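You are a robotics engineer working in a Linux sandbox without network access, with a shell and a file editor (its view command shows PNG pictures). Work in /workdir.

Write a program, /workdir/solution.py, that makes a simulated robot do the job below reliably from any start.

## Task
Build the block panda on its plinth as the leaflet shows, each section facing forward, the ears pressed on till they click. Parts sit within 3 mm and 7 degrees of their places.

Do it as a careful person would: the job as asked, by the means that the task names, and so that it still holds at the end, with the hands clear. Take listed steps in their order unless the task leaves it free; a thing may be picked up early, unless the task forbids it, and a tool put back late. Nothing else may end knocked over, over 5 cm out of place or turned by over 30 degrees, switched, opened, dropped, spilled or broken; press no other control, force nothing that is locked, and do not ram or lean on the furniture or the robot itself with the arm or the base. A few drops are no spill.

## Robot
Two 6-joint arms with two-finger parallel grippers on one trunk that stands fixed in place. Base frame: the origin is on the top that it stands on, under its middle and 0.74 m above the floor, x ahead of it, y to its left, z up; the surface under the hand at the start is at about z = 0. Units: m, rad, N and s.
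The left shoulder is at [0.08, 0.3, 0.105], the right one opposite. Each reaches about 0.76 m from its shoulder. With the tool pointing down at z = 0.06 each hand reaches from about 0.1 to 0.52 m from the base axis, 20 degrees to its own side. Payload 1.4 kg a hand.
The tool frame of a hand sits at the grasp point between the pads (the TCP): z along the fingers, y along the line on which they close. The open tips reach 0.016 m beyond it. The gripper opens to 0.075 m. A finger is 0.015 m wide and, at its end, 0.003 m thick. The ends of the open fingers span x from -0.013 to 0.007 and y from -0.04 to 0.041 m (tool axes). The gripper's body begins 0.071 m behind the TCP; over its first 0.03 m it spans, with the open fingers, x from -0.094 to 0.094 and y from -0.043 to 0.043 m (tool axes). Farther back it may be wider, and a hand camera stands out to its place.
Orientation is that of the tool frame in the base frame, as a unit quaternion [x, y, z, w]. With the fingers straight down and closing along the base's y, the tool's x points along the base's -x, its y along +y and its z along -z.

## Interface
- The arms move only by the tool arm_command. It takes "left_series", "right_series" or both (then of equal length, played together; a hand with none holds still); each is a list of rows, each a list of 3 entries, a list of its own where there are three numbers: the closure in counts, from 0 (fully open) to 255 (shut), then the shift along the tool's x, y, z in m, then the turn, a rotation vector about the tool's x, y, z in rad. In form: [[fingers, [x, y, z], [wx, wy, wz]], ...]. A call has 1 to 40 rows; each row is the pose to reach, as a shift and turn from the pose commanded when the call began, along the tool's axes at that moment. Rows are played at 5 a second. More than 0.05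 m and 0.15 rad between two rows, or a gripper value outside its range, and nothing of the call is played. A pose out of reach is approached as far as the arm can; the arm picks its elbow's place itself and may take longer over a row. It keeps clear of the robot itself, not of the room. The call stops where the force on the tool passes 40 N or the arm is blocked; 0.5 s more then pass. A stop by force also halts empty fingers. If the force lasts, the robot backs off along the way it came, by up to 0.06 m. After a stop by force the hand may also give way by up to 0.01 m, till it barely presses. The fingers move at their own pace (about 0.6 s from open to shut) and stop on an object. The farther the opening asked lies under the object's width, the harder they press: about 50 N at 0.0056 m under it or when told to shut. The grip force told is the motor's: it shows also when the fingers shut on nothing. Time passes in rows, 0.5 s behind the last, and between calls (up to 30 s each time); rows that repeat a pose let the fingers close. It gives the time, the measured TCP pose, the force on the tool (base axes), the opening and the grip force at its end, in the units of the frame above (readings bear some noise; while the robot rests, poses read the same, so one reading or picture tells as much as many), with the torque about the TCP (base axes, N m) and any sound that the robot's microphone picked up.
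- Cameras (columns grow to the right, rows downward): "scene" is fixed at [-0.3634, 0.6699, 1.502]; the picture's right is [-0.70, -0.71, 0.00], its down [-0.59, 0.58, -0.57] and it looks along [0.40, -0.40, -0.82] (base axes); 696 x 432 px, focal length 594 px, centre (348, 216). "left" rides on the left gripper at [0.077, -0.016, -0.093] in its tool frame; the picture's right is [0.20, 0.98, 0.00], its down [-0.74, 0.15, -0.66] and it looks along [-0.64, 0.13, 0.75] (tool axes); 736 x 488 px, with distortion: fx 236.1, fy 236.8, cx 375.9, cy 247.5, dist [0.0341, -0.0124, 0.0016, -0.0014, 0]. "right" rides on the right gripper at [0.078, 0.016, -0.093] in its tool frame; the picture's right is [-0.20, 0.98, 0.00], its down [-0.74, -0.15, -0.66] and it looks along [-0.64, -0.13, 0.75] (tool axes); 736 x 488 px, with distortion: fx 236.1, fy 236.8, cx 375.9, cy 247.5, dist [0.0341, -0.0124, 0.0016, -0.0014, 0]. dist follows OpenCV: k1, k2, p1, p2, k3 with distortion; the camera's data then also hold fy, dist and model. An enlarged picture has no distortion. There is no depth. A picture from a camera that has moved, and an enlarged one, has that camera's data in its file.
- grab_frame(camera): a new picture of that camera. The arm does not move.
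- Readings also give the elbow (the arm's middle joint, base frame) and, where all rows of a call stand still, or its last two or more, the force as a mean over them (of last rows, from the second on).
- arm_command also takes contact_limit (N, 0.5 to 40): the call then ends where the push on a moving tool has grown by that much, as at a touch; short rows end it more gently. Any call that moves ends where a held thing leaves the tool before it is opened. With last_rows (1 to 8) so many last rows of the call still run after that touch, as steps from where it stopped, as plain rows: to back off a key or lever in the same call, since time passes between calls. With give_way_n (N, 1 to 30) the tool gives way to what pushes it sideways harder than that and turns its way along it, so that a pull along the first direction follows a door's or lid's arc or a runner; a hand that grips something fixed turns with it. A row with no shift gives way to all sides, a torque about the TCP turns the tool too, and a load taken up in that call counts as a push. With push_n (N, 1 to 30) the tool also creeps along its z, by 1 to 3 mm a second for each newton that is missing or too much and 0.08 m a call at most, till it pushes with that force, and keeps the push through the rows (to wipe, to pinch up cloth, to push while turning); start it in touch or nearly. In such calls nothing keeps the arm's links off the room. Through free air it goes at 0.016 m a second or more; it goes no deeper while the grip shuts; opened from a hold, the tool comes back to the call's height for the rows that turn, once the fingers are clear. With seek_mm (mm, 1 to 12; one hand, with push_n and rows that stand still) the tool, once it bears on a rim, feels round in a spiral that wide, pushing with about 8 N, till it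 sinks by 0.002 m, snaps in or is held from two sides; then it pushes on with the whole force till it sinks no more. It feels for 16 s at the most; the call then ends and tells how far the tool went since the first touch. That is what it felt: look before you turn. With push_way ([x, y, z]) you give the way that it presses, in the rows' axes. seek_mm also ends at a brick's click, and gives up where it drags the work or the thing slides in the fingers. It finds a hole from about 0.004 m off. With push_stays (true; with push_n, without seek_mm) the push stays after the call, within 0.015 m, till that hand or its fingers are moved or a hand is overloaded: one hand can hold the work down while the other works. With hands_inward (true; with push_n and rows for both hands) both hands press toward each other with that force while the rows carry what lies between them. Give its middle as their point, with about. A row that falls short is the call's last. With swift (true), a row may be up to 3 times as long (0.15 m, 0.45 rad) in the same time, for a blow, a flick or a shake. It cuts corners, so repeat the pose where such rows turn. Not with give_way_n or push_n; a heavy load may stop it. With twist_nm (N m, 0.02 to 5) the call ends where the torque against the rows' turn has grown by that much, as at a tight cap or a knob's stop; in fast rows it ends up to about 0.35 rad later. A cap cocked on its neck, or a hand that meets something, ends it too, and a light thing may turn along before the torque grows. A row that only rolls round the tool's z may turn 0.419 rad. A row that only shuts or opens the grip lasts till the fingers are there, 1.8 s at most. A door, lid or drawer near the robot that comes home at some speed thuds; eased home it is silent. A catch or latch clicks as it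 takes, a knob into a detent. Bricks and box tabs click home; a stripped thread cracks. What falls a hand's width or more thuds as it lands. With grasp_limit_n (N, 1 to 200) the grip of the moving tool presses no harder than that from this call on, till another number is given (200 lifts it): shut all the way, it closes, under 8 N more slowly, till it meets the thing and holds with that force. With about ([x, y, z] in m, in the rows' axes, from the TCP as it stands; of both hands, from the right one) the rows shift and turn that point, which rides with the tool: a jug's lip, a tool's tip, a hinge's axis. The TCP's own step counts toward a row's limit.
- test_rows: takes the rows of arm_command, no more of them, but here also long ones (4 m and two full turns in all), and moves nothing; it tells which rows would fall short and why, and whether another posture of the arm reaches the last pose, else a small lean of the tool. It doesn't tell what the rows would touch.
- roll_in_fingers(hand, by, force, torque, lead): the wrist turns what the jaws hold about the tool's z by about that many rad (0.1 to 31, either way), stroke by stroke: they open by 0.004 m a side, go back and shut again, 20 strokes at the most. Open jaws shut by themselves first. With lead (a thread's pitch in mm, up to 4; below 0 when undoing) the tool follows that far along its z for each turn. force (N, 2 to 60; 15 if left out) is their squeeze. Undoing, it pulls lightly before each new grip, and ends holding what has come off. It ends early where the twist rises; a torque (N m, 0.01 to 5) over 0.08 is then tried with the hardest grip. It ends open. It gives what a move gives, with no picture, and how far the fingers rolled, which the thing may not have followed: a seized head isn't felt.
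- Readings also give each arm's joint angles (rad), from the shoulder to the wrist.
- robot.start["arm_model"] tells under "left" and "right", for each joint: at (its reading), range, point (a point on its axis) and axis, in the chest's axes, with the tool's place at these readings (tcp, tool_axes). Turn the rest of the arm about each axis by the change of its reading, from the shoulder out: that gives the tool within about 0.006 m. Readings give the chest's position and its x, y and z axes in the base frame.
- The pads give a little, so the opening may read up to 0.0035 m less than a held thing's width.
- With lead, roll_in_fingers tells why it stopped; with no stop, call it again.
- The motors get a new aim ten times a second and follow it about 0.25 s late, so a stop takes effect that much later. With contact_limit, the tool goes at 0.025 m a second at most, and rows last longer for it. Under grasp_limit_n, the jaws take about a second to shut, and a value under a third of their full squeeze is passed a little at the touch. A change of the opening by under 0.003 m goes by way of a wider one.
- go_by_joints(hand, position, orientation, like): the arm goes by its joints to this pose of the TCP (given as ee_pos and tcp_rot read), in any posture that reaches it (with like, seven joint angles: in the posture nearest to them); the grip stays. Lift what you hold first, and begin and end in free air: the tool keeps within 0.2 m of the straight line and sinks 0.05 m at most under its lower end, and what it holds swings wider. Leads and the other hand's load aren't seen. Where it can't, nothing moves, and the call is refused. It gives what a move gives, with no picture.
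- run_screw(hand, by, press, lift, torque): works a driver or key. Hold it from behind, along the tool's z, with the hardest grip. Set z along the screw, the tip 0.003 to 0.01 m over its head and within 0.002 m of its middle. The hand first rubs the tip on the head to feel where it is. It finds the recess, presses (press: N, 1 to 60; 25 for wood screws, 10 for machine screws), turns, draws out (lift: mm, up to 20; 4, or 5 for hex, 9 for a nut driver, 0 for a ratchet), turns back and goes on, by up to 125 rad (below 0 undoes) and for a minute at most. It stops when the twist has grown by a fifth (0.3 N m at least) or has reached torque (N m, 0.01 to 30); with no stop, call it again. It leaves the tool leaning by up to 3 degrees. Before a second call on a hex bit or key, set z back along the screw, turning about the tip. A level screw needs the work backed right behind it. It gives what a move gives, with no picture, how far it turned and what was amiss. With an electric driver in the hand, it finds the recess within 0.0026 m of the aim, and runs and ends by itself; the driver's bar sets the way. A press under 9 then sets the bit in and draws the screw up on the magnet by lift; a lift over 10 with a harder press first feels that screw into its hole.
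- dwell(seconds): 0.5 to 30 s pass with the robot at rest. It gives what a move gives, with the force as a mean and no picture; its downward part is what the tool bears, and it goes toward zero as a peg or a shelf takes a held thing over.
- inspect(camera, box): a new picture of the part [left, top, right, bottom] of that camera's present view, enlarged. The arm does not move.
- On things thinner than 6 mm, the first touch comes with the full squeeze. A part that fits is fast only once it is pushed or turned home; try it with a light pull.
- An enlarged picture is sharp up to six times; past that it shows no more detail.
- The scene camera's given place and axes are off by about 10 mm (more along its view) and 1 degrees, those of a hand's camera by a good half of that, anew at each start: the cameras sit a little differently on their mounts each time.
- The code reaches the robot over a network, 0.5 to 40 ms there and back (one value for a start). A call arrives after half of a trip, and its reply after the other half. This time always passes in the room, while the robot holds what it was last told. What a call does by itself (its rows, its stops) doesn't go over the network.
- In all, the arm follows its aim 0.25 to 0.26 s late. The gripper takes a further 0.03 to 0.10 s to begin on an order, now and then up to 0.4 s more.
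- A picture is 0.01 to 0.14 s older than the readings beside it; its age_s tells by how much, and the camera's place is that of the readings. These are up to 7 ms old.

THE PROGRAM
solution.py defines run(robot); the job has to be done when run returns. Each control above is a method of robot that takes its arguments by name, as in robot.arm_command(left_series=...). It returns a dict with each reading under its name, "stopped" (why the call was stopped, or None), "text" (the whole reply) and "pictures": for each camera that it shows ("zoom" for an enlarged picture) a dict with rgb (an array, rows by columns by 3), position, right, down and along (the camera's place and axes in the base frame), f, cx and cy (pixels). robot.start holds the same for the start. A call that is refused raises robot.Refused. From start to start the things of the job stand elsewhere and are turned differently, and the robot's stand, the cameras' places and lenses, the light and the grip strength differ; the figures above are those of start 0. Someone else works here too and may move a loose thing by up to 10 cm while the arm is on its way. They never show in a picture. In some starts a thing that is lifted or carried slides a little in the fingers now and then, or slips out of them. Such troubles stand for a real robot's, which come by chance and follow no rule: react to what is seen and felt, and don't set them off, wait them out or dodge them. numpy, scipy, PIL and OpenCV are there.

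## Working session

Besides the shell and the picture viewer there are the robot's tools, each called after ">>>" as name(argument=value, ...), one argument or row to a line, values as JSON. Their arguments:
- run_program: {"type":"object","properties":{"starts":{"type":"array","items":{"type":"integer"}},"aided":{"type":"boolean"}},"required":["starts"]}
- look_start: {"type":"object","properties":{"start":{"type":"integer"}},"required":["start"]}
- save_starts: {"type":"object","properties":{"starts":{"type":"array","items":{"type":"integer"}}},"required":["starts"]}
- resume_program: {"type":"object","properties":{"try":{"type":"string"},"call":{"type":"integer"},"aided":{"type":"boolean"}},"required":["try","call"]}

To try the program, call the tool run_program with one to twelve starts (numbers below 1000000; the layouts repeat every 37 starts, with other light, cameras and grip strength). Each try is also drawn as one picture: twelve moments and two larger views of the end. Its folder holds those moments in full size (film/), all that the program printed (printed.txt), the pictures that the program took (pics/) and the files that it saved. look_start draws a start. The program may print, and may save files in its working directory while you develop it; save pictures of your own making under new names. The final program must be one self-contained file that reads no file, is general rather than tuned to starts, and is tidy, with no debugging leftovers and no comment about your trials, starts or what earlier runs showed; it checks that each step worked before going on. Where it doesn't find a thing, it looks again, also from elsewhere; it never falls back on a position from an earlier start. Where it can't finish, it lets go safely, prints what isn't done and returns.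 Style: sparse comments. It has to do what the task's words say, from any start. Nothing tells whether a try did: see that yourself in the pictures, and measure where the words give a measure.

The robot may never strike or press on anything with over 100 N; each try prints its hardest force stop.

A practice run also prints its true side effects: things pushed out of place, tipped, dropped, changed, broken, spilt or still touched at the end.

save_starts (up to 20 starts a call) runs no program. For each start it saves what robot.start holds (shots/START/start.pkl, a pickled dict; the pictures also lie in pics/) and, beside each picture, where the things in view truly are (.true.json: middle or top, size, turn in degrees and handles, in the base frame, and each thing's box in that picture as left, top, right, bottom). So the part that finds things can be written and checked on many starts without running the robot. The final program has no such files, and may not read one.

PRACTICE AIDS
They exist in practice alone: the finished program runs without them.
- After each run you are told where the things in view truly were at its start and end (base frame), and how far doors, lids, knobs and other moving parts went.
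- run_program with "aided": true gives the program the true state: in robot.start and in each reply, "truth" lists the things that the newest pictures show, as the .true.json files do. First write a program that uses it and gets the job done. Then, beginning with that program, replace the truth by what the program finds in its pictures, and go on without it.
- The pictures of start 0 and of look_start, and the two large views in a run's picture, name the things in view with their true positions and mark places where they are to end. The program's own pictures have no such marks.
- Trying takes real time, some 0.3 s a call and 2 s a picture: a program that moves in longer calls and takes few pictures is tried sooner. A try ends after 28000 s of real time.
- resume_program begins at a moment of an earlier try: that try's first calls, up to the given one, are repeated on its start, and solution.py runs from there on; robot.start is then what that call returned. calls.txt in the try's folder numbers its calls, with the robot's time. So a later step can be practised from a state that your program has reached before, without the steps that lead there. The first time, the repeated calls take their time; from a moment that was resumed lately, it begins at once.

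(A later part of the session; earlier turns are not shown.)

```bash
cd /workdir && cat src/h_sight.py
```

```text
# ---------------------------------------------------------------- finding things

KIT = collections.Counter(s.kind for s in STEPS)
KINDS_OF = {WHITE: ('hip', 'belly', 'snout', 'eyes', 'head'), BLACK: ('arm', 'leg', 'foot', 'shoulder', 'ear'),
            RED: ('scarf',), BROWN: ('plinth',)}
LEANING = [turn(axis, angle * DEG) for axis in (0, 1) for angle in (-18, 18)]
PIXEL = .35 * MM
SURE = 900
MOST_BUMPS = 5
CELLS = GRID[2::4, 2::4].reshape(-1, 3)
Guess = collections.namedtuple('Guess', 'score kind rigid match')


def around(point, radius):
    return point + radius * AROUND


def slid(view, gain, shape, pose, reach):
    """The score and pose of the part where it fits best, moved level by so much at most."""
    middle = apply(pose, shape.middle)
    pixels = reach * view.K[0, 0] / norm(middle - view.pose[:3, 3])
    score, uv = slide(view, gain, [(shape, pose)], int(pixels) + 1)
    return score, frame(view.on_level(view.project(middle) + uv, middle[2]) - middle) @ pose


def alike(a, b):
    """Whether two guesses mean the same."""
    D = inv(a.rigid.pose) @ b.rigid.pose
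    ways = [D, D @ HALF_TURN] if a.kind in SYMMETRIC else [D]
    return a.kind == b.kind and any(norm(rotvec(W)) < 25 * DEG for W in ways)


def guesses(view, point, reach, kinds, ways, level, others, belief):
    """What lies at that point and how, the likeliest first."""
    small = view.scaled(.25)
    gain, trials = gains(small, others), []
    for kind, way in [(kind, way) for kind in kinds for way in ways(SHAPES[kind])]:
        shape = SHAPES[kind]
        rest = shift(z=level) @ lying(shape, way)
        spot = view.on_level(view.project(point), apply(rest, shape.middle)[2]) * [1, 1, 0]
        yaws = np.arange(0, 180 if kind in SYMMETRIC else 360, 12) * DEG
        ring = [slid(small, gain, shape, frame(spot) @ turn(2, yaw) @ rest, reach) for yaw in yaws]
        trials += [(score, kind, pose) for k, (score, pose) in enumerate(ring)
                   if score > 0 and score >= max(ring[(k + n) % len(ring)][0] for n in (-2, -1, 1, 2))]
    trials.sort(key=lambda t: -t[0])
    out = []
    for score, kind, pose in trials[:10]:
        if score > .8 * trials[0][0]:
            rigid = Rigid(pose, [(SHAPES[kind], HERE)], belief)
            align(view, [rigid], others, COARSE + MIDDLE)
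            m = match(view.scaled(.5), rigid.placed(), others)
            out.append(Guess(m.gain - m.misfit, kind, rigid, m))
    return sorted(out, key=lambda g: -g.score)


def outline_fit(frames, poses, inside, outside, evidence):
    """The pose at which the evidence is high at the points inside and low at those outside."""
    points, score = apply(poses, np.r_[inside, outside]), 0
    signs = np.r_[np.ones(len(inside)) / len(inside), -np.ones(len(outside)) / len(outside)]
    for view in frames:
        field = cv2.copyMakeBorder(evidence(classify(view.rgb)) * view.valid, 1, 1, 1, 1, cv2.BORDER_CONSTANT)
        u, v = np.moveaxis(np.clip(view.project(points) + 1.5, 0, np.add(view.size, 1)).astype(int), -1, 0)
        score = score + field[v, u] @ signs
    return poses[np.argmax(score)]


def viewpoints(arm, targets, rng):
    """Postures in which the camera looks down on one of the targets, with the hand well above the table."""
    n = 6000
    targets = rng.choice(targets, n)
    rays = rng.uniform([-.7, -.62, 1], [.7, -.45, 1], (n, 3))
    spots = apply(arm.mount, rays * (rng.uniform(.2, .36, n) / norm(rays))[:, None])
    M = np.tile(HERE, (n, 1, 1))
    angles = rng.uniform([-np.pi, -.75, -.5], [np.pi, .45, .5], (n, 3))
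    M[:, :3, :3] = Rotation.from_euler('ZYX', angles).as_matrix() @ DOWN[:3, :3]
    M[:, :3, 3] = targets - (M[:, :3, :3] @ spots[..., None])[..., 0]
    Q = joints_for(arm.hand, M)
    return Q[(arm.slack(Q) > 10 * DEG) & (M[:, 2, 3] > HEADROOM + 5 * MM) & (M[:, 0, 3] > -.03)][:300]


class Sight:
    """Looks around with the hand cameras and keeps the room up to date."""

    def __init__(self, room, arms, planner):
        self.room, self.arms, self.planner = room, arms, planner
        self.sightings, self.frames, self.puzzles, self.learning = [], [], [], True
        self.wanted, self.breadth = np.ones(len(CELLS)), .56

    def in_zone(self, points):
        """Whether the points lie over the part of the table that is searched."""
        x, y = np.moveaxis(points[..., :2] - ([.345, .05] if self.room.mat is None else self.room.mat[:2, 3]), -1, 0)
        return (points[..., 0] > -.075) & (x < MAT_TO_WALL - .025) & (abs(y) < self.breadth)

    def travel(self, arm, goal, load=None, alone=True):
        """Takes the arm there; as a rule the other arm first goes to its rest."""
        if alone:
            self.park(arm.other)
        if arm.bumps >= MOST_BUMPS:
            raise Trouble(f'the {arm.hand} arm keeps meeting something unseen')
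        for _ in range(3):
            points = self.planner.route(arm, goal, max(arm.gap, arm.opening()), load)
            if points is None:
                raise Trouble(f'the {arm.hand} arm finds no free way')
            if arm.play(arm.eased(points)) not in (None, OUT_OF_REACH):
                arm.bumps += 1
                break
            if apart(arm.tool(), arm.tool(goal)) < 18 * MM:
                return
        raise Trouble(f'the {arm.hand} arm was stopped on its way')

    def park(self, arm):
        if not arm.resting():
            self.travel(arm, arm.rest, alone=False)

    def quality(self, arm, Q, points):
        """How well each of the points shows from each of these postures; and the directions to the camera."""
        cameras = np.array([arm.tool(q) @ arm.mount for q in Q], np.float32)
        back = cameras[:, None, :3, 3] - np.float32(points)
        X = -back @ cameras[:, :3, :3]
        distance = norm(X)
        x, y = (X[..., k] / np.maximum(X[..., 2], 1e-3) for k in (0, 1))
        inside = (abs(x) < 1.1) & (y > -.92) & (y < -.26)
        back /= distance[..., None]
        return inside * np.clip((.45 - distance) / .15, 0, 1) * np.clip((back[..., 2] - .5) / .15, 0, 1), back

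    def visit(self, targets, worth, arms=None, points=()):
        """Goes to the viewpoint of most worth that is free and has these points in open view; tells which arm went."""
        options = []
        for arm in arms or self.arms:
            Q = viewpoints(arm, targets, self.planner.rng)
            if len(Q):
                way = norm(Q - arm.q)
                value = worth(arm, Q) * (way > .5) / (1 + .05 * way + .25 * (not arm.other.resting()))
                options += [(v, arm, q) for v, q in zip(value, Q) if v > 0]
        S = self.room.obstacles()

        def free(arm, q):
            eye = (arm.tool(q) @ arm.mount)[:3, 3]
            lines = [balls(p + np.outer(np.linspace(.2, 1, 20), eye - p), 0) for p in points]
            return (self.in_zone(arm.tool(q)[:3, 3]) and all(clearance(B, S) > .004 for B in lines)
                    and arm.clear(q, WIDEST, np.r_[S, arm.other.outline(arm.other.rest)]) > .025)

        ranked = (option[1:] for option in sorted(options, key=lambda o: -o[0]) if free(*option[1:]))
        for arm, q in itertools.islice(ranked, 3):
            with contextlib.suppress(Trouble):
                arm.open_to(WIDEST)
                self.travel(arm, q)
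                return arm
        return None

    def look_at(self, points, facing=None, arms=None, open_view=True):
        """Brings a camera to where it sees all these points, if need be from before or behind along that axis."""
        def worth(arm, Q):
            quality, back = self.quality(arm, Q, points)
            square = 1 if facing is None else np.minimum(abs(back[:, 0] @ facing), .65) ** 2
            return quality.min(1) * square * self.planner.rng.uniform(.8, 1, len(Q))
        return self.visit(points[:1], worth, arms, points[:open_view])

    def picture(self, arm, points=None):
        """A picture with all but the open table masked."""
        view = arm.hide_hand(arm.shoot(points))
        S = STAND[1:] + arm.other.outline() + arm.outline()[:2]
        if self.room.leaflet is not None:
            S += leaflet_solids(self.room.leaflet)
        view.valid *= ~view.cover(widened(S, 2 * MM)) & self.in_zone(view.on_level(view.pixels(), 0))
        return view

    def neighbours(self, view, without=()):
        """The known bodies that may show in the view."""
        def shows(t):
            distance = norm(t.middle() - view.pose[:3, 3])
            reach = 1.5 * (t.shape.radius + PEG_HEIGHT) * view.K[0, 0] / distance
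            return (abs(view.project(t.middle()) - np.divide(view.size, 2)) < np.divide(view.size, 2) + reach).all()
        return [t.body() for t in self.room.things if t not in without and shows(t)]

    def level_of(self, thing):
        """How high an upright thing's base should be, and the doubt about that in mm."""
        if self.room.mat is None or thing is self.room.plinth:
            return MAT_SIZE[2] - thing.shape.lo[2], 3 if self.room.mat is None else .7
        levels = [self.room.level(p) for p in apply(thing.pose, corners(thing.shape.lo - .008, thing.shape.hi + .008))]
        return np.mean(levels) - thing.shape.lo[2], .7 if np.ptp(levels) == 0 else 6

    def learn(self, arm, thing, rigid, camera):
        thing.pose = rigid.pose
        if self.learning:
            self.sightings.append(sighting(arm, thing, rigid, camera))

    def settle(self, view=None, arm=None):
        if self.learning:
            self.sightings = [s for s in self.sightings if s.thing in self.room.things]
            calibrate(self.arms, self.sightings, self.level_of)
        if view:
            view.pose = arm.camera()

    def blobs(self, view):
        """Patches of the parts' colours that nothing known explains: point, radius, colour, and if they show whole."""
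        p = classify(smooth(view.rgb, .7))
        ground = view.on_level(view.pixels(), .015)
        size = norm(ground - view.pose[:3, 3]) / view.K[0, 0]
        d = Drawing(view, self.neighbours(view), False)
        drawn = ~np.isin(d.colour[d.group], (OTHER,) if self.learning else (OTHER, BROWN))[d.face]
        free = (view.valid > .9) & (depth_in(~drawn) * size > 4 * MM) & (size < 2.2 * MM)
        inside = depth_in(np.pad(view.valid > .9, 1))[1:-1, 1:-1] * size > 8 * MM
        out = []
        for colour in KINDS_OF:
            evidence = p[..., colour] + p[..., GREY] / 2 * (colour <= BLACK)
            depth = depth_in((smooth(evidence, 1.5) > .5) & free) * size
            count, label = cv2.connectedComponents(np.uint8(depth > 3.5 * MM))
            for k in (label == n for n in range(1, count)):
                if depth[k].max() > 7 * MM:
                    points = ground[k]
                    centre = points[np.argmin(norm(points - points.mean(0)) - depth[k])]
                    out.append((centre, norm(points - centre).max() + 4 * MM, colour, inside[k].mean() > .9, k.sum()))
        return [b[:4] for b in sorted(out, key=lambda b: -b[4])]

    def identify(self, arm, point, radius, kinds, without=(), belief=spread([15, 15, 5], [2, 2, 15])):
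        """Enlarges the spot and tells what lies there, with its lead over the next best guess."""
        radius = min(radius, max(SHAPES[k].radius for k in kinds)) + .03
        view = self.picture(arm, around(point, radius)).facing(point, radius, PIXEL * max(1, radius / .1))
        others, level = self.neighbours(view, without), self.room.level(point)
        found = guesses(view, point, radius / 2, kinds, lambda shape: [HERE], level, others, belief)
        further = [(lambda shape: rests(shape)[1:], 1 if 'foot' in kinds else .36), (lambda shape: LEANING, .27)]
        for ways, enough in further * ('plinth' not in kinds):
            if not found or found[0].match.edges < enough:
                found += guesses(view, point, radius / 2, kinds, ways, level, others, spread([15, 15, 6], [10, 10, 15]))
                found.sort(key=lambda g: -g.score)
        if not found or found[0].match.colour < .8:
            return None, 0
        align(view, [found[0].rigid], others, FINE)
        return found[0], min([found[0].score - g.score for g in found if not alike(g, found[0])], default=np.inf)

    def find_plinth(self, arm, view):
        """Finds the plinth with little trust in the arm's own geometry."""
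        patch = next((b for b in self.blobs(view) if b[2] == BROWN and b[1] > .07), None)
        best, lead = self.identify(arm, patch[0], 1, ['plinth'], belief=spread(30, [6, 6, 15])) if patch else (None, 0)
        if not best or best.match.seen < .5 or lead < 500 or best.rigid.pose[2, 2] < .9:
            return False
        self.learn(arm, self.room.plinth, best.rigid, arm.camera())
        calibrate(self.arms, self.sightings, self.level_of)
        return True

    def get_bearings(self):
        """Finds the cameras' mounts, the plinth, the arms' zero offsets, the mat and the leaflet."""
        room = self.room
        room.plinth = Thing('plinth', shift(.35, .05, .025))
        room.plinth.step = 0
        for arm in self.arms:
            arm.choose_rest(room)
        for arm in self.arms:
            tips, found = [], 0
            for n in range(12):
                spot = room.plinth.middle() + self.planner.rng.uniform(-.03, .03, 3) * [1, 6, 0] * (n > 3 and not found)
                if found >= 3 or not self.look_at(np.r_[[spot], spot + AROUND * [.06, .06, 0]], arms=[arm]):
                    continue
                if len(tips) < 3:
                    tips.append(arm.shoot(apply(arm.tool(), corners((-.03, -.055, -.03), (.02, .055, .03)))))
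                    if len(tips) == 3:
                        arm.find_mount(tips)
                view = self.overview(arm)
                arm.gains = arm.gains * colour_cast(view)
                found += self.find_plinth(arm, view)
            if not found:
                raise Trouble('the plinth is not to be seen')
        room.things.append(room.plinth)
        self.find_furniture()

    def overview(self, arm):
        view = self.picture(arm)
        if self.learning:
            self.frames.append((arm, arm.reading, view))
        return view

    def find_furniture(self):
        """Fits the mat and the leaflet to the pictures taken so far."""
        for arm, reading, view in self.frames:
            view.pose = arm.camera(reading)
        views = [view.scaled(.5) for *_, view in self.frames]
        edge = skin([*-MAT_SIZE[:2] / 2, 0], [*MAT_SIZE[:2] / 2, .02], .02)
        out = np.sign(edge) * np.isclose(abs(edge), MAT_SIZE / 2) * [1, 1, 0]
        edge, out = edge[out.any(1)] * [1, 1, 0] + [0, 0, MAT_SIZE[2]], out[out.any(1)]
        mat = self.room.plinth.middle() * [1, 1, 0]
        for reach, band in ((.12, .03), (.02, .008)):
            steps = spaced(-reach, reach, reach / 8)
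            poses = np.array([frame(mat + [x, y, 0]) for x in steps for y in steps])
            self.room.mat = outline_fit(views, poses, np.concatenate([edge - out * band * k for k in (.2, .6, 1)]),
                                        np.concatenate([edge + out * band * k for k in (.2, .6, 1)]),
                                        lambda p: p[..., MAT] - p[..., WOOD] - p[..., BROWN])
            mat = self.room.mat[:3, 3]
        w = LEAFLET_WIDTH / 2
        face = [[0, s * y, z] for s in (1, -1) for y in spaced(w - .055, w + .055, .01) for z in (.02, .05, .08)]
        face += [[0, y, z] for y in spaced(.01 - w, w - .01, .02) for z in (.008, .02)]
        face = apply(turn(1, LEAFLET_LEAN), face)
        floor = [[x, y, 0] for y in spaced(-w, w, .02) for x in (-.008, -.02)]
        poses = np.array([frame(mat + [x, y, 0]) for x in spaced(.165, .24, .005) for y in spaced(-.15, .15, .005)])
        inside = abs(face[:, 1]) < w
        self.room.leaflet = outline_fit(views, poses, face[inside], np.r_[face[~inside], floor],
                                        lambda p: .5 - p[..., MAT] - p[..., WOOD])
        for arm in self.arms:
            arm.choose_rest(self.room)

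    def note_floor(self, arm, view):
        """Marks where the ground shows bare, and what need not be looked at again."""
        p = classify(smooth(view.rgb, .7))
        drawn = Drawing(view, self.neighbours(view), False).face > 0
        bare = (p[..., MAT] + p[..., WOOD] > .5) * view.valid
        points = GRID + [0, 0, MAT_SIZE[2] / 2]
        near = norm(points - view.pose[:3, 3]) < .4
        u, v = np.moveaxis(np.clip(view.project(points) + 1.5, 0, np.add(view.size, 1)).astype(int), -1, 0)
        self.room.floor += np.pad(bare, 1)[v, u] * near
        seen = (np.pad(bare + drawn * .3, 1)[v, u] * near)[2::4, 2::4].ravel()
        self.wanted *= (1 - .9 * seen.clip(0, 1)) * (1 - .4 * self.quality(arm, [arm.q], CELLS)[0][0])

    def recheck(self, arm, view):
        """Fits the loose things that should show in a whole picture, and forgets those that are gone."""
        for thing in list(self.room.things if self.learning else self.room.loose()):
            u, v = view.project(thing.middle()).astype(int)
            distance = norm(thing.middle() - view.pose[:3, 3])
            if not (0 <= u < view.size[0] and 0 <= v < view.size[1] and view.valid[v, u] and distance < .36):
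                continue
            steep = view.pose[2, 3] - thing.middle()[2] > .45 * distance
            near = view.facing(thing.middle(), thing.shape.radius + .02, max(2 * PIXEL, thing.shape.radius / 100))
            others = self.neighbours(near, [thing])
            if match(near.scaled(.5), [thing.body()], others).seen < .85:
                continue
            rigid = Rigid(thing.pose, [(thing.shape, HERE)], spread([5, 5, 3], [2, 2, 4]))
            align(near, [rigid], others, QUICK)
            m = match(near.scaled(.5), rigid.placed(), others)
            if m.colour > .8 and m.edges > .2 and steep:
                if self.learning or apart(rigid.pose, thing.pose) > 6 * MM:
                    self.learn(arm, thing, rigid, view.pose)
            elif m.colour < (.8 if steep else .4) and m.edges < .2 and thing.step is None:
                self.forget(thing)

    def forget(self, thing):
        self.room.things.remove(thing)
        self.suspect(thing.middle())

    def suspect(self, point):
        """Has the search begin around there."""
        self.room.floor[norm(GRID - point * [1, 1, 0]) < .05] = 0
        self.wanted += 10 * np.exp(-(norm(CELLS - point * [1, 1, 0]) / .12) ** 2)
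        self.puzzles = [p for p in self.puzzles if norm((p - point)[:2]) > .15]

    def missing(self):
        return KIT - collections.Counter(t.kind for t in self.room.things + self.room.held)

    def admit(self, arm, guess, lead):
        """Enters a part into the room, in the stead of any that was thought to lie there."""
        thing = Thing(guess.kind, guess.rigid.pose)
        thing.lead = lead
        self.room.things = [t for t in self.room.things if t.step is not None or not thing.overlaps(t)] + [thing]
        self.learn(arm, thing, guess.rigid, arm.camera())
        return thing

    def scan(self, arm):
        """Takes in what the camera shows from where it is."""
        view = self.overview(arm)
        self.recheck(arm, view)
        self.settle(view, arm)
        self.note_floor(arm, view)
        tried = []
        for _ in range(12):
            fresh = (b for b in self.blobs(view) if b[2] != BROWN and all(norm(b[0] - p) > .02 for p in tried))
            patch = next(fresh, None)
            if patch is None:
                break
            point, radius, colour, whole = patch
            tried.append(point)
            failures = sum(norm(p - point) < .04 for p in self.puzzles)
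            kinds = [k for k in KINDS_OF[colour] if KIT[k] > sum(t.kind == k for t in self.room.built().values())]
            if not kinds or failures > 2 and not set(kinds) & set(self.missing()):
                continue
            best, lead = self.identify(arm, point, radius, kinds) if whole else (None, 0)
            if best and best.match.seen > .8 and best.match.edges > .25:
                self.admit(arm, best, lead)
                self.settle(view, arm)
            else:
                hopeless = whole and (not best or best.match.edges < .1)
                self.wanted += (norm(CELLS - point * [1, 1, 0]) < .03) * (.5 if hopeless else 3) / (1 + failures) ** 3
                self.puzzles.append(point)

    def second_look(self, thing):
        """Looks at a doubtful part from its front or back."""
        thing.looks += 1
        arm = self.look_at(np.r_[[thing.middle()], around(thing.middle(), thing.shape.radius * .7)], thing.pose[:3, 1])
        if arm:
            colour = next(c for c in KINDS_OF if thing.kind in KINDS_OF[c])
            best, lead = self.identify(arm, thing.middle(), thing.shape.radius, KINDS_OF[colour], [thing])
            if not best or best.match.edges < .12:
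                self.forget(thing)
            elif best.match.seen > .8 and best.match.edges > .25:
                same = alike(best, Guess(0, thing.kind, thing, None))
                if same or lead > thing.lead / 2:
                    self.room.things.remove(thing)
                    self.admit(arm, best, lead + thing.lead * same).looks = thing.looks
            self.scan(arm)

    def search(self, enough, views=40):
        """Looks around till that holds and no part is in doubt; tells whether it holds."""
        for n in range(views):
            count = collections.Counter(t.kind for t in self.room.things)
            doubtful = [t for t in self.room.loose() if t.looks < 3 and (t.lead < SURE or count[t.kind] > KIT[t.kind])]
            if doubtful and (enough() or sum(count.values()) >= len(STEPS)):
                self.second_look(min(doubtful, key=lambda t: (t.looks, t.lead)))
            elif enough():
                return True
            else:
                if n % 20 == 19:
                    self.breadth = min(self.breadth + .1, .76)
                    self.wanted += self.likelihood()
                self.explore(self.wanted)
        return enough()

    def find_fallen(self, kind, point):
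        """Looks whether a part that fell from there lies on what is built, and has the search begin below."""
        self.suspect(point)
        tops = [apply(t.pose, UP * (t.shape.hi[2] + .012)) for n, t in self.room.built().items() if n]
        for top in sorted(tops, key=lambda top: norm(top - point)):
            if kind in self.missing() and norm((top - point)[:2]) < .08 and self.room.level(top + UP) < top[2]:
                arm = self.look_at(np.r_[[top], around(top, .03)])
                best, lead = self.identify(arm, top, 1, [kind]) if arm else (None, 0)
                if best and best.match.seen > .8 and best.match.edges > .25:
                    self.admit(arm, best, lead)

    def likelihood(self):
        """How likely a part is in each cell of the table."""
        away = abs(CELLS - self.room.mat[:3, 3] + [.045, 0, 0])
        behind = (abs(apply(inv(self.room.leaflet), CELLS)[:, :2] - [.2, 0]) < [.2, LEAFLET_WIDTH / 2]).all(1)
        return np.exp(-(away[:, 0] / .36) ** 4 - (away[:, 1] / self.breadth) ** 6) * ~behind + 1e-4

    def explore(self, wanted, arms=None):
        """Takes the view that shows the most of what is wanted."""
        wanted = wanted * self.in_zone(CELLS)
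        targets = self.planner.rng.choice(CELLS, 500, p=wanted / wanted.sum())
        arm = self.visit(targets, lambda arm, Q: self.quality(arm, Q, targets)[0].mean(1), arms)
        if arm:
            self.scan(arm)

    def survey(self):
        self.get_bearings()
        self.wanted = self.likelihood()
        for arm in np.repeat(self.arms[::-1], 3):
            self.explore(self.wanted * (1.1 + SIDE[arm.hand] * np.tanh(CELLS[:, 1] / .1)), [arm])
        self.search(lambda: not self.missing())
        self.find_furniture()
        self.settle()
        self.learning, self.frames = False, []

    def fit_stack(self, view, n, belief, others, starts):
        """Fits the plinth with all that is built on it, given a belief about the place of step n."""
        built, pivot = self.room.built().values(), self.room.place(n)
        stack = Rigid(pivot, [(t.shape, inv(pivot) @ t.pose) for t in built], belief)
        m = refit(view, stack, others + self.neighbours(view, built), starts, .18)
        way = offset(pivot, stack.pose)
        if m.edges < .07 or way @ belief @ way > 64:
            raise Lost('the plinth is not where it was')
        self.room.move_stack(stack.pose @ inv(STEPS[n].place))
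        return m

    def find_stack(self):
        """Looks at the plinth from some way off, and searches for it if it has been moved."""
        plinth = self.room.plinth
        for n in range(6):
            spot = plinth.middle() + self.planner.rng.uniform(-.08, .08, 3) * [1, 1, 0] * (n > 1)
            arm = self.look_at(np.r_[[spot], spot + AROUND * [.06, .06, 0]], open_view=False)
            if not arm:
                continue
            view = self.picture(arm)
            small, old = view.scaled(.5), plinth.pose
            gain = gains(small)
            trials = [slid(small, gain, plinth.shape, old @ turn(2, a), .12) for a in np.arange(-40, 41, 4) * DEG]
            for pose in (old, max(trials, key=lambda t: t[0])[1]):
                self.room.move_stack(pose)
                try:
                    if self.fit_stack(view, 0, spread([8, 8, 3], [1, 1, 4]), [], level_starts(8 * MM)).edges > .18:
                        return self.scan(arm)
                except Lost:
                    pass
            self.room.move_stack(old)
        raise Trouble('the plinth is not to be seen')

    def side_view(self, before):
        """A picture of all that is built, at right angles to those before; its pose is given in the plinth's frame."""
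        plinth = self.room.plinth
        middle = apply(plinth.pose, [0, .02, .075])

        def worth(arm, Q):
            eyes = np.array([(arm.tool(q) @ arm.mount)[:3, 3] - middle for q in Q]) @ plinth.pose[:3, :3]
            side = [abs(eyes @ unit(np.cross(UP, view.pose[:3, 2]))) for view in before] or [norm(eyes[:, :2])]
            return np.minimum(np.min(side, 0) / norm(eyes), .8) ** 2 * np.minimum(norm(eyes), .32)

        arm = self.visit([middle], worth, points=[middle + .13 * UP])
        if not arm:
            raise Trouble('no camera gets a view of the panda')
        outline = np.concatenate([apply(t.pose, t.shape.corners) for t in self.room.built().values()])
        view = arm.hide_hand(arm.shoot((outline[:, None] + .015 * AROUND).reshape(-1, 3))).facing(middle, .15, .5 * MM)
        self.fit_stack(view, SHOULDER, spread(6, 1), [], level_starts(6 * MM))
        view.pose = inv(plinth.pose) @ view.pose
        return view

    def audit(self):
        """Measures the whole panda from two sides; tells for each step how far it is off, and by what angle."""
        built, views = self.room.built(), []
        for _ in range(2):
            views.append(self.side_view(views))
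        rigids = [Rigid(step.place, [(SHAPES[step.kind], HERE)], spread([.7, .7, .15], [.1, .1, 1])) for step in STEPS]
        align_jointly(views, rigids, [step.base for step in STEPS])
        plinth, errors = self.room.plinth.pose, []
        for n, r in enumerate(rigids):
            built[n].pose = plinth @ r.pose
            others = [other.placed()[0] for other in rigids if other is not r]
            shown = [m.edges for m in (match(view, r.placed(), others) for view in views) if m.seen > .3]
            d = offset(r.expected, r.pose)
            errors.append((np.inf if max(shown, default=1) < .05 else norm(d[:3]), norm(d[3:])))
        return errors
```

```bash
cd /workdir && cat src/i_job.py
```

```text
# ---------------------------------------------------------------- building

TOUCH = 12
MOST_MOVES = 18
LEANS_ALLOWED = np.array([1.8, 2.1, 2.3, 2.6, np.inf]) * MM
FAULTS = (Trouble, ValueError, cv2.error)
OVER_PEGS = PEG_HEIGHT + 4.5 * MM
# Where to aim on each try at the pegs: toward the camera, and across that.
AIMS = np.array([[0, 0], [0, 0], [1.6, 0], [-1.6, 0], [0, 1.4], [0, -1.4]]) * MM
# How a part may have moved in the fingers: down and aside in mm, and its swing in degrees.
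SLIPS = [(4, 0, 0), (8, 0, 0), (13, 0, 0), (-5, 0, 0), (3, 5, 0), (3, -5, 0), (3, 0, 14), (3, 0, -14)]


def in_axes(M, belief):
    """A belief given in the axes of M, in the base's axes."""
    R = np.kron(np.eye(2), M[:3, :3])
    return R @ belief @ R.T


def misplaced(n, pose, goal):
    """How far the underside of step n's part is from its place: to the side, and above it at the pegs."""
    shape, base, D = SHAPES[STEPS[n].kind], STEPS[STEPS[n].base], inv(goal) @ pose
    feet = corners(shape.lo, shape.hi)[::2] * [.7, .7, 1]
    pegs = apply(inv(STEPS[n].place) @ base.place, SHAPES[base.kind].pegs)
    pegs = pegs[(abs(pegs - shape.middle) < (shape.hi - shape.lo) / 2)[:, :2].all(1)]
    return norm((apply(D, feet) - feet)[:, :2]).max(), apply(D, pegs)[:, 2].max()


class Load:
    """A part between the fingers; grip is its pose in the tool's frame, origin the tool's pose when it was taken."""

    def __init__(self, arm, thing, origin, play):
        self.arm, self.thing, self.origin, self.play = arm, thing, origin, play
        self.grip, self.width = inv(origin) @ thing.pose, arm.gap

    def pose(self):
        return self.arm.tool() @ self.grip

    def tool_for(self, pose):
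        return pose @ inv(self.grip)

    def balls(self):
        return moved(self.grip, part_balls(self.thing.shape))

    def squared(self):
        """The grip with the part's faces flat against the pads."""
        across = HERE[:3, 1]
        grip = about(PAD, swing(nearest_axis(self.grip, across), across)) @ self.grip
        return shift(y=-np.mean(spans(self.thing.shape, inv(grip)[None], PAD[None]))) @ grip

    def gone(self):
        return self.arm.gap < min(self.width - 10 * MM, 12 * MM)

    def rigid(self, slide=1., swing=1.5, skew=.15):
        """The part where it is thought to be, with so much doubt along the pads and across them."""
        belief = spread([slide, skew, slide], [skew, swing, skew])
        return Rigid(self.pose(), [(self.thing.shape, HERE)], in_axes(self.arm.tool(), belief))

    def fit(self, view, others, slide=1., swing=1.5, skew=.15):
        """Finds the part in the fingers, in which it may have slid or swung; tells how well it fits."""
        tool, part, loose = self.arm.tool(), self.rigid(slide, swing, skew), self.rigid(8, 12, max(skew, .3))
        m = refit(view, part, others, [], 0)
        options = [(self.pose(), 0), (part.pose, 250)]
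        if m.edges < .3 or apart(part.pose, loose.pose) > 2 * MM:
            pad, across = apply(tool, PAD), tool[:3, 1]
            level = unit(np.cross(across, UP))
            slips = [frame(np.cross(across, level) * down * MM + level * aside * MM) @ about(pad, across * angle * DEG)
                     for down, aside, angle in SLIPS]
            refit(view, loose, others, [offset(loose.pose, pose) for pose in (part.pose, *slips @ loose.pose)], 1)
            options.append((loose.pose, 700))
        # A change of the grip has to explain the picture clearly better.
        pose = min(options, key=lambda o: match(view, [(self.thing.shape, o[0])], others).misfit + o[1])[0]
        self.grip = inv(tool) @ pose
        return match(view.scaled(.5), [(self.thing.shape, pose)], others)


class Job:
    def __init__(self, robot):
        self.room = Room()
        self.arms = [Arm(robot, hand) for hand in HANDS]
        self.arms[0].other, self.arms[1].other = self.arms[::-1]
        self.planner = Planner(self.room, self.arms)
        self.sight = Sight(self.room, self.arms, self.planner)
        self.load = None

    def close_view(self, arm, body, held=()):
        """An enlarged picture of that body."""
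        points = apply(body[1], body[0].corners)
        middle = (points.min(0) + points.max(0)) / 2
        view = arm.hide_hand(arm.shoot((points[:, None] + .012 * AROUND).reshape(-1, 3)), held)
        return view.facing(middle, 1.1 * norm(points - middle).max() + .012, PIXEL)

    def check_hold(self):
        if self.load and self.load.gone():
            raise Trouble(f'the {self.load.thing.kind} has slipped out of the fingers')

    def hover(self, arm, tool, tolerance, tries=3, pivot=None):
        """Goes to a near pose in free air, and makes up for what the soft joints fall short."""
        for _ in range(tries):
            stopped = arm.line(tool, pivot, contact_limit=20)
            self.check_hold()
            left = offset(arm.tool(), tool)
            if stopped and norm(left[:3]) > 6 * MM:
                raise Trouble(f'the {arm.hand} hand was stopped')
            if stopped or norm(left[:2]) < tolerance:
                break

    def lower(self, arm, tool, tolerance, step=6 * MM, pivot=None):
        """Goes down to a pose, and gives the nudge that is left. Friction can feel like a touch, so only a second
        one ends it. What the hand falls short builds up as strain, which is eased off if the way is blocked."""
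        stops = strain = 0
        for _ in range(3):
            stopped = arm.line(tool, pivot, step, contact_limit=TOUCH + 7 * stops)
            self.check_hold()
            left = offset(tool, arm.tool())
            stops, strain = stops + bool(stopped), 0 if stopped else strain + left[2]
            blocked = stops > 1 or strain > 7 * MM and left[2] > 4 * MM
            if blocked or arm.clicked or abs(left[2]) < tolerance and norm(left[:2]) < 1.4 * tolerance:
                break
        if min(strain, left[2]) > 4 * MM:
            arm.line(shift(z=strain - 2.5 * MM) @ arm.tool())
        return left[:3]

    def rise(self, arm, height):
        goal = shift(z=height) @ arm.tool() if self.load else above(arm.tool(), height)
        for limit in ({}, {'contact_limit': 20}, {'contact_limit': 20}):
            stopped = arm.line(goal, **limit)
            self.check_hold()
            if stopped or goal[2, 3] - arm.tool()[2, 3] < 3 * MM + height / 8:
                break

    def see_load(self, *doubt):
        """Looks how the part lies in the fingers."""
        body = self.load.thing.shape, self.load.pose()
        view = self.close_view(self.load.arm, body, [body])
        return self.load.fit(view, self.sight.neighbours(view), *doubt)

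    def locate(self, arm, thing):
        """Finds a loose part as this hand sees it from close by."""
        view = self.close_view(arm, thing.body())
        others = self.sight.neighbours(view, [thing])
        rigid = Rigid(thing.pose, [(thing.shape, HERE)], spread([6, 6, 4], [2, 2, 6]))
        m = refit(view, rigid, others, level_starts(6 * MM))
        if m.edges < .18 or m.colour < .6:
            self.sight.forget(thing)
            raise Moved(f'the {thing.kind} is not where it was')
        thing.pose = rigid.pose

    def approach(self, plan):
        """Brings the open hand over the part, and makes sure that all lies as it did."""
        thing, arm = plan.thing, plan.arm
        tool = thing.pose @ plan.hold['pose']
        arm.open_to(plan.hold['width'] + 2 * plan.care.play)
        self.sight.travel(arm, arm.solve(above(tool, rise_above(thing.shape, thing.pose, tool)))[0])
        before = {t: t.pose for t in self.room.things}
        self.sight.scan(arm)
        if thing in self.room.things:
            self.locate(arm, thing)
        if set(before) != set(self.room.things) or any(apart(t.pose, pose) > 12 * MM for t, pose in before.items()):
            raise Moved('a part has been moved')

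    def take(self, plan):
        self.approach(plan)
        thing, arm, width = plan.thing, plan.arm, plan.hold['width']
        arm.clicked = False
        tool = thing.pose @ plan.hold['pose']
        self.hover(arm, above(tool, rise_above(thing.shape, thing.pose, tool) - 9 * MM), .4 * plan.care.play)
        if norm(self.lower(arm, tool, 1.5 * MM)) > 4.5 * MM:
            raise Trouble(f'the fingers do not get round the {thing.kind}')
        origin = arm.tool()
        arm.set_fingers(0)
        if not width - 9 * MM - 14 * MM * plan.care.askew < arm.gap < width + 6 * MM:
            arm.set_fingers(width + 2 * plan.care.play)
            raise Trouble(f'the {thing.kind} is not between the fingers')
        self.load = load = Load(arm, thing, origin, plan.care.play)
        self.room.things.remove(thing)
        self.room.held.append(thing)
        self.rise(arm, 30 * MM)
        load.grip = load.squared()
        if self.see_load(3, 4, 5 if plan.care.askew else .6).edges < .1:
            self.put_back()
            raise Trouble(f'the {thing.kind} does not lie in the fingers as it should')

    def carry(self, pose):
        """Takes the part to that pose in free air."""
        load = self.load
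        q = load.arm.solve(load.tool_for(pose))[0]
        if q is None:
            raise Trouble(f'the {load.arm.hand} arm does not reach with the {load.thing.kind}')
        try:
            self.sight.travel(load.arm, q, load.balls())
        finally:
            self.check_hold()

    def see_offer(self, taker, doubt):
        """Finds the part, with the fingers that hold it, as the other hand sees it."""
        load = self.load
        thing, hand = load.thing, [(shape, inv(load.grip) @ M) for shape, M in fingers(load.arm.gap)]
        view = self.close_view(taker, thing.body())
        rigid = Rigid(thing.pose, [(thing.shape, HERE)] + hand, spread(doubt, doubt / 3))
        starts = [np.r_[view.pose[:3, :3] @ d[:3], 0, 0, 0] for d in level_starts(doubt * MM)]
        refit(view, rigid, [], starts)
        if match(view.scaled(.5), rigid.placed()[:1], rigid.placed()[1:]).edges < .1:
            raise Trouble(f'the {taker.hand} hand does not find the {thing.kind} in the other')
        thing.pose = rigid.pose

    def hand_over(self, plan):
        """Passes the part in the air to the other hand."""
        self.carry(plan.goal)
        self.see_load()
        thing, giver, taker, hold = plan.thing, plan.arm, plan.sequel.arm, plan.sequel.hold
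        thing.pose, gap = self.load.pose(), hold['width'] + 2 * PASSING_PLAY
        q = taker.solve(thing.pose @ hold['pose'] @ STANDOFF)[0]
        if q is None:
            raise Trouble(f'the {taker.hand} arm does not reach the other')
        taker.open_to(gap)
        self.sight.travel(taker, q, alone=False)
        try:
            for doubt, short in ((8, 28 * MM), (2, 0)):
                self.see_offer(taker, doubt)
                left = self.lower(taker, thing.pose @ hold['pose'] @ shift(z=-short), 1.5 * MM)
            if norm(left) > 5 * MM:
                raise Trouble(f'the fingers do not get round the {thing.kind}')
            load = Load(taker, thing, taker.tool(), plan.sequel.care.play)
            taker.set_fingers(0)
            if abs(taker.gap - hold['width']) > 5 * MM:
                raise Trouble(f'the {thing.kind} is not between the fingers')
        except FAULTS:
            taker.set_fingers(gap)
            taker.line(taker.tool() @ STANDOFF)
            raise
        self.load, load.width, load.grip = load, taker.gap, load.squared()
        load.origin = load.tool_for(plan.sequel.goal)
        giver.set_fingers(giver.gap + 2 * PASSING_PLAY)
        giver.line(giver.tool() @ STANDOFF)
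        thing.pose = load.pose()
        self.sight.park(giver)
        self.see_load(3, 4, .6)

    def can_set(self, pose):
        """Whether the part, as it now lies in the fingers, can be set down at that pose."""
        arm = self.load.arm
        q, lean = arm.solve(self.load.tool_for(pose))
        S = arm.surroundings(self.room)
        return q is not None and lean < 9 * DEG and arm.clear(q, arm.gap + 3 * MM, S) > -1.5 * MM

    def check_reach(self, pose):
        if not self.can_set(pose):
            raise Trouble(f'the {self.load.thing.kind} has slid too far in the fingers')

    def view_stack(self, arm, n, first, others=()):
        """Takes a picture from over the place of step n, and finds in it what is built."""
        view = arm.hide_hand(arm.enlarge(arm.size * [.5, 0], .74), others)
        belief = spread(3, 1) if first else spread(1.2, .3)
        self.sight.fit_stack(view, n, belief, list(others), level_starts(*[4 * MM, 9 * MM][:1 + first]))
        return view

    def see_stack(self, arm, thing, n, first=False):
        """Fits the part and the stack in one picture; gives the part's pose and its place as this hand sees them."""
        room, load = self.room, self.load
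        part = load.rigid() if load else Rigid(thing.pose, [(thing.shape, HERE)], spread(2, 2))
        view = self.view_stack(arm, n, first, part.placed())
        built, loose = room.built(), self.sight.neighbours(view, room.built().values())
        others = [t.body() for t in built.values()] + loose
        m = load.fit(view, others) if load else refit(view, part, others, level_starts(4 * MM))
        part = load.rigid() if load else part
        if m.seen > .5 and m.edges < .08:
            raise Trouble(f'the {thing.kind} is not where it should be')
        base = built.pop(STEPS[n].base)
        own = Rigid(base.pose, [(base.shape, HERE)], spread([.4, .4, .2], [.1, .1, .4]))
        align(view, [own], [t.body() for t in built.values()] + loose + part.placed(), FINE)
        return part.pose, own.pose @ inv(STEPS[base.step].place) @ STEPS[n].place

    def line_up(self, n, goal, aim):
        """Brings the part over its pegs; gives the place that it is over."""
        arm, thing = self.load.arm, self.load.thing
        toward = unit((arm.camera()[:3, 3] - goal[:3, 3]) * [1, 1, 0])
        aside = frame(aim[0] * toward + aim[1] * np.cross(UP, toward))
        for _ in range(4):
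            self.check_reach(goal)
            over = aside @ goal @ shift(z=OVER_PEGS)
            self.hover(arm, self.load.tool_for(over), 1 * MM, 2, over[:3, 3])
            pose, goal = self.see_stack(arm, thing, n)
            if misplaced(n, pose, aside @ goal)[0] < 1.4 * MM:
                break
        return aside @ goal

    def press_home(self, arm):
        """Presses down, harder step by step, till a click is heard; then eases off."""
        depth = 0
        while not arm.clicked and depth < 15 * MM:
            arm.line(shift(z=-4 * MM) @ arm.tool())
            depth += 4 * MM
        if depth:
            arm.line(shift(z=.8 * depth) @ arm.tool())

    def seat(self, n):
        """Lowers the part onto its pegs; an ear must click."""
        load = self.load
        arm, thing, clicks = load.arm, load.thing, load.thing.kind == 'ear'
        goal = self.see_stack(arm, thing, n, True)[1]
        for aim in AIMS:
            goal, arm.clicked = self.line_up(n, goal, aim), False
            self.lower(arm, load.tool_for(goal @ shift(z=-3 * MM)), 7 * MM, 3 * MM, goal[:3, 3])
            if clicks and arm.clicked:
                return
            pose, goal = self.see_stack(arm, thing, n)
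            aside, height = misplaced(n, pose, goal)
            if aside < 4 * MM and height < (6 if clicks else 5) * MM:
                if clicks:
                    self.press_home(arm)
                if arm.clicked or not clicks:
                    return
            self.rise(arm, max(OVER_PEGS - height, 6 * MM))
        raise Trouble(f'the {thing.kind} does not go onto its pegs')

    def put_on(self, goal, n):
        load, room = self.load, self.room
        arm, thing = load.arm, load.thing
        if abs(heading(inv(room.place(n)) @ goal)) > 1.5:
            load.grip = load.grip @ HALF_TURN
        self.carry(room.place(n) @ frame(STEPS[n].aside + [0, 0, HOVER]))
        try:
            self.seat(n)
        except Trouble:
            if not (thing.kind == 'ear' and arm.clicked):
                raise
        if thing.kind == 'ear':
            thing.step = n
        self.let_go(room.place(n))
        if thing.step is None:
            self.check_seat(arm, thing, n)

    def check_seat(self, arm, thing, n):
        """Enters the part as built if it sits in its place with the fingers off."""
        self.room.things.remove(thing)
        try:
            thing.pose, goal = self.see_stack(arm, thing, n)
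        finally:
            self.room.things.append(thing)
        if max(misplaced(n, thing.pose, goal)) > 4.5 * MM or norm(offset(thing.pose, goal)[3:]) > 6 * DEG:
            raise Trouble(f'the {thing.kind} does not sit in its place')
        thing.step, thing.pose = n, self.room.place(n)

    def let_go(self, pose):
        load, self.load = self.load, None
        arm, thing, S = load.arm, load.thing, self.room.obstacles()
        gaps = arm.gap + spaced(2 * load.play + 1.5 * MM, 5 * MM, 2 * MM)
        thing.pose = pose
        self.room.held.remove(thing)
        self.room.things.append(thing)
        arm.set_fingers(next((gap for gap in gaps if arm.clear(arm.q, gap, S) > 0), gaps[-1]))
        self.rise(arm, rise_above(thing.shape, pose, arm.tool()))

    def put_down(self, goal=None):
        """Stands the part on the table: at the goal if that can be done, else wherever it can."""
        load = self.load
        arm, thing = load.arm, load.thing
        if goal is None or not self.can_set(goal):
            thing.pose, takes = load.pose(), {arm: holds_of([inv(load.squared())], load.width + 2 * MM)}
            plans = (self.planner.set_aside(thing, care, takes, None, way)
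                     for way in (HERE, nearest_rest(thing.shape, load.origin @ load.grip)) for care in CARES[::3])
            goal = next((plan.goal for plan in plans if plan), None)
        if goal is None:
            return self.put_back()
        self.carry(shift(z=HOVER) @ goal)
        self.see_load()
        self.check_reach(goal)
        self.hover(arm, load.tool_for(shift(z=12 * MM) @ goal), 2 * MM)
        if self.lower(arm, load.tool_for(shift(z=-4 * MM) @ goal), 7 * MM, 3 * MM)[2] > 13 * MM:
            self.sight.suspect(goal[:3, 3])
            raise Trouble(f'something is in the way of the {thing.kind}')
        self.let_go(settled(thing.shape, load.pose()))
        self.locate(arm, thing)

    def put_back(self):
        """Returns the part to where it was taken from, and looks for it anew."""
        load = self.load
        if apart(load.arm.tool(), load.origin) > .05:
            self.carry(shift(z=HOVER) @ load.origin @ load.grip)
        self.lower(load.arm, load.origin, 3 * MM, 3 * MM)
        self.let_go(load.pose())
        self.sight.forget(load.thing)

    def advance(self, n):
        """Makes one move toward that step of the leaflet."""
        kind = STEPS[n].kind
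        if not self.room.loose(kind) and not self.sight.search(lambda: self.room.loose(kind)):
            raise Trouble(f'the {kind} is not to be found')
        goal = self.room.place(n)
        plan = self.planner.next_move(self.room.loose(kind), [goal] + [goal @ HALF_TURN] * (kind in SYMMETRIC))
        if plan is None:
            self.sight.second_look(min(self.room.loose(kind), key=lambda t: t.looks))
            raise Trouble(f'there is no way to take the {kind}')
        self.carry_out(plan, n)

    def carry_out(self, plan, n):
        at, tipped = plan.thing.pose, not plan.thing.upright()
        try:
            self.take(plan)
            at = plan.goal
            if plan.final and self.can_set(plan.goal):
                self.put_on(plan.goal, n)
            elif plan.sequel:
                self.hand_over(plan)
                self.put_down(plan.sequel.goal)
            else:
                self.put_down(None if plan.final else plan.goal)
        except Trouble:
            self.planner.failures.append((plan.arm, at @ plan.hold['pose']))
            raise
        if tipped:
            plan.thing.lead = plan.thing.looks = 0
            self.sight.second_look(plan.thing)

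    def recover(self, trouble):
        """Gets the hand free and empty, and finds out how things lie now."""
        load = self.load
        if load:
            load.arm.play([load.arm.q] * 4)
        if load and load.gone():
            self.load = None
            self.room.held.remove(load.thing)
        for arm in self.arms:
            if arm.clear(arm.q, arm.gap, self.room.obstacles(), self.load and self.load.balls()) < 10 * MM:
                self.rise(arm, 30 * MM)
        if self.load:
            self.put_down()
        elif load:
            self.sight.find_fallen(load.thing.kind, load.pose()[:3, 3])
        if not isinstance(trouble, Moved):
            self.sight.find_stack()
        self.sight.search(lambda: not self.sight.missing(), 10)

    def build(self):
        self.sight.survey()
        trouble, moves = None, collections.Counter()
        while (n := len(self.room.built())) < len(STEPS):
            moves[n] += 1
            if moves[n] > MOST_MOVES:
                raise trouble or Trouble(f'the {STEPS[n].kind} could not be put on')
            try:
                if trouble:
                    self.recover(trouble)
                trouble = None
                self.advance(n)
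            except FAULTS as new:
                trouble = new
                print(f'Step {n}: {trouble}.')

    def straighten(self):
        """Draws the head over its place; the layers under it follow within the play of their pegs."""
        head = self.room.built()[HEAD]
        plans = [Plan(head, arm, holds[0], care, None, True, holds[0]['cost'] + care.lean / DEG) for care in CARES[:2]
                 for arm, holds in self.planner.usable(head, [head.pose], care, True, count=1).items()]
        if not plans:
            raise Trouble('there is no way to take hold of the head')
        _, arm, hold, care, *_ = min(plans, key=lambda p: p.cost)
        height, gap = rise_above(head.shape, head.pose, head.pose @ hold['pose']), hold['width'] + 2 * care.play
        arm.open_to(gap)
        self.sight.travel(arm, arm.solve(shift(z=height) @ head.pose @ hold['pose'])[0])
        self.view_stack(arm, HEAD, True)
        self.hover(arm, shift(z=height - 9 * MM) @ head.pose @ hold['pose'], .4 * care.play)
        if norm(self.lower(arm, head.pose @ hold['pose'], 1.5 * MM)) > 4.5 * MM:
            raise Trouble('the fingers do not get round the head')
        self.view_stack(arm, HEAD, False)
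        load = Load(arm, head, arm.tool(), care.play)
        load.grip = load.squared()
        try:
            arm.set_fingers(hold['width'] - 4 * MM)
            self.hover(arm, load.tool_for(self.room.place(HEAD)), .6 * MM, 4)
        finally:
            arm.set_fingers(gap)
        for n, thing in self.room.built().items():
            thing.pose = self.room.place(n)
        self.rise(arm, height)

    def finish(self):
        """Measures the panda and straightens it as long as it leans; tells which parts are not in their places."""
        for allowed in LEANS_ALLOWED:
            try:
                errors = self.sight.audit()
                if max([far for far, _ in errors[SHOULDER:] if far < 8 * MM], default=0) < allowed:
                    return [step.kind for step, (far, angle) in zip(STEPS, errors) if far > 3 * MM or angle > 7 * DEG]
                self.straighten()
            except FAULTS as trouble:
                print(f'Final check: {trouble}.')
                with contextlib.suppress(*FAULTS):
                    self.recover(trouble)
        raise Trouble('the panda could not be measured')

    def withdraw(self):
        """Leaves both hands empty and out of the way."""
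        for attempt in (self.put_down, self.put_back):
            with contextlib.suppress(*FAULTS):
                if self.load:
                    attempt()
        with contextlib.suppress(*FAULTS):
            if self.load:
                self.lower(self.load.arm, shift(z=-.14) @ self.load.arm.tool(), 5 * MM)
                self.let_go(self.load.pose())
        for arm in self.arms:
            with contextlib.suppress(*FAULTS):
                self.sight.park(arm)


def run(robot):
    job = Job(robot)
    try:
        job.build()
        astray = job.finish()
        print(f'Not done. Not in their places: {", ".join(astray)}.' if astray else 'The panda is built.')
    except FAULTS as trouble:
        left = [step.kind for n, step in enumerate(STEPS) if n and n not in job.room.built()]
        print(f'Not done, because {trouble}. Not put on: {", ".join(left) or "nothing"}.')
    job.withdraw()
```

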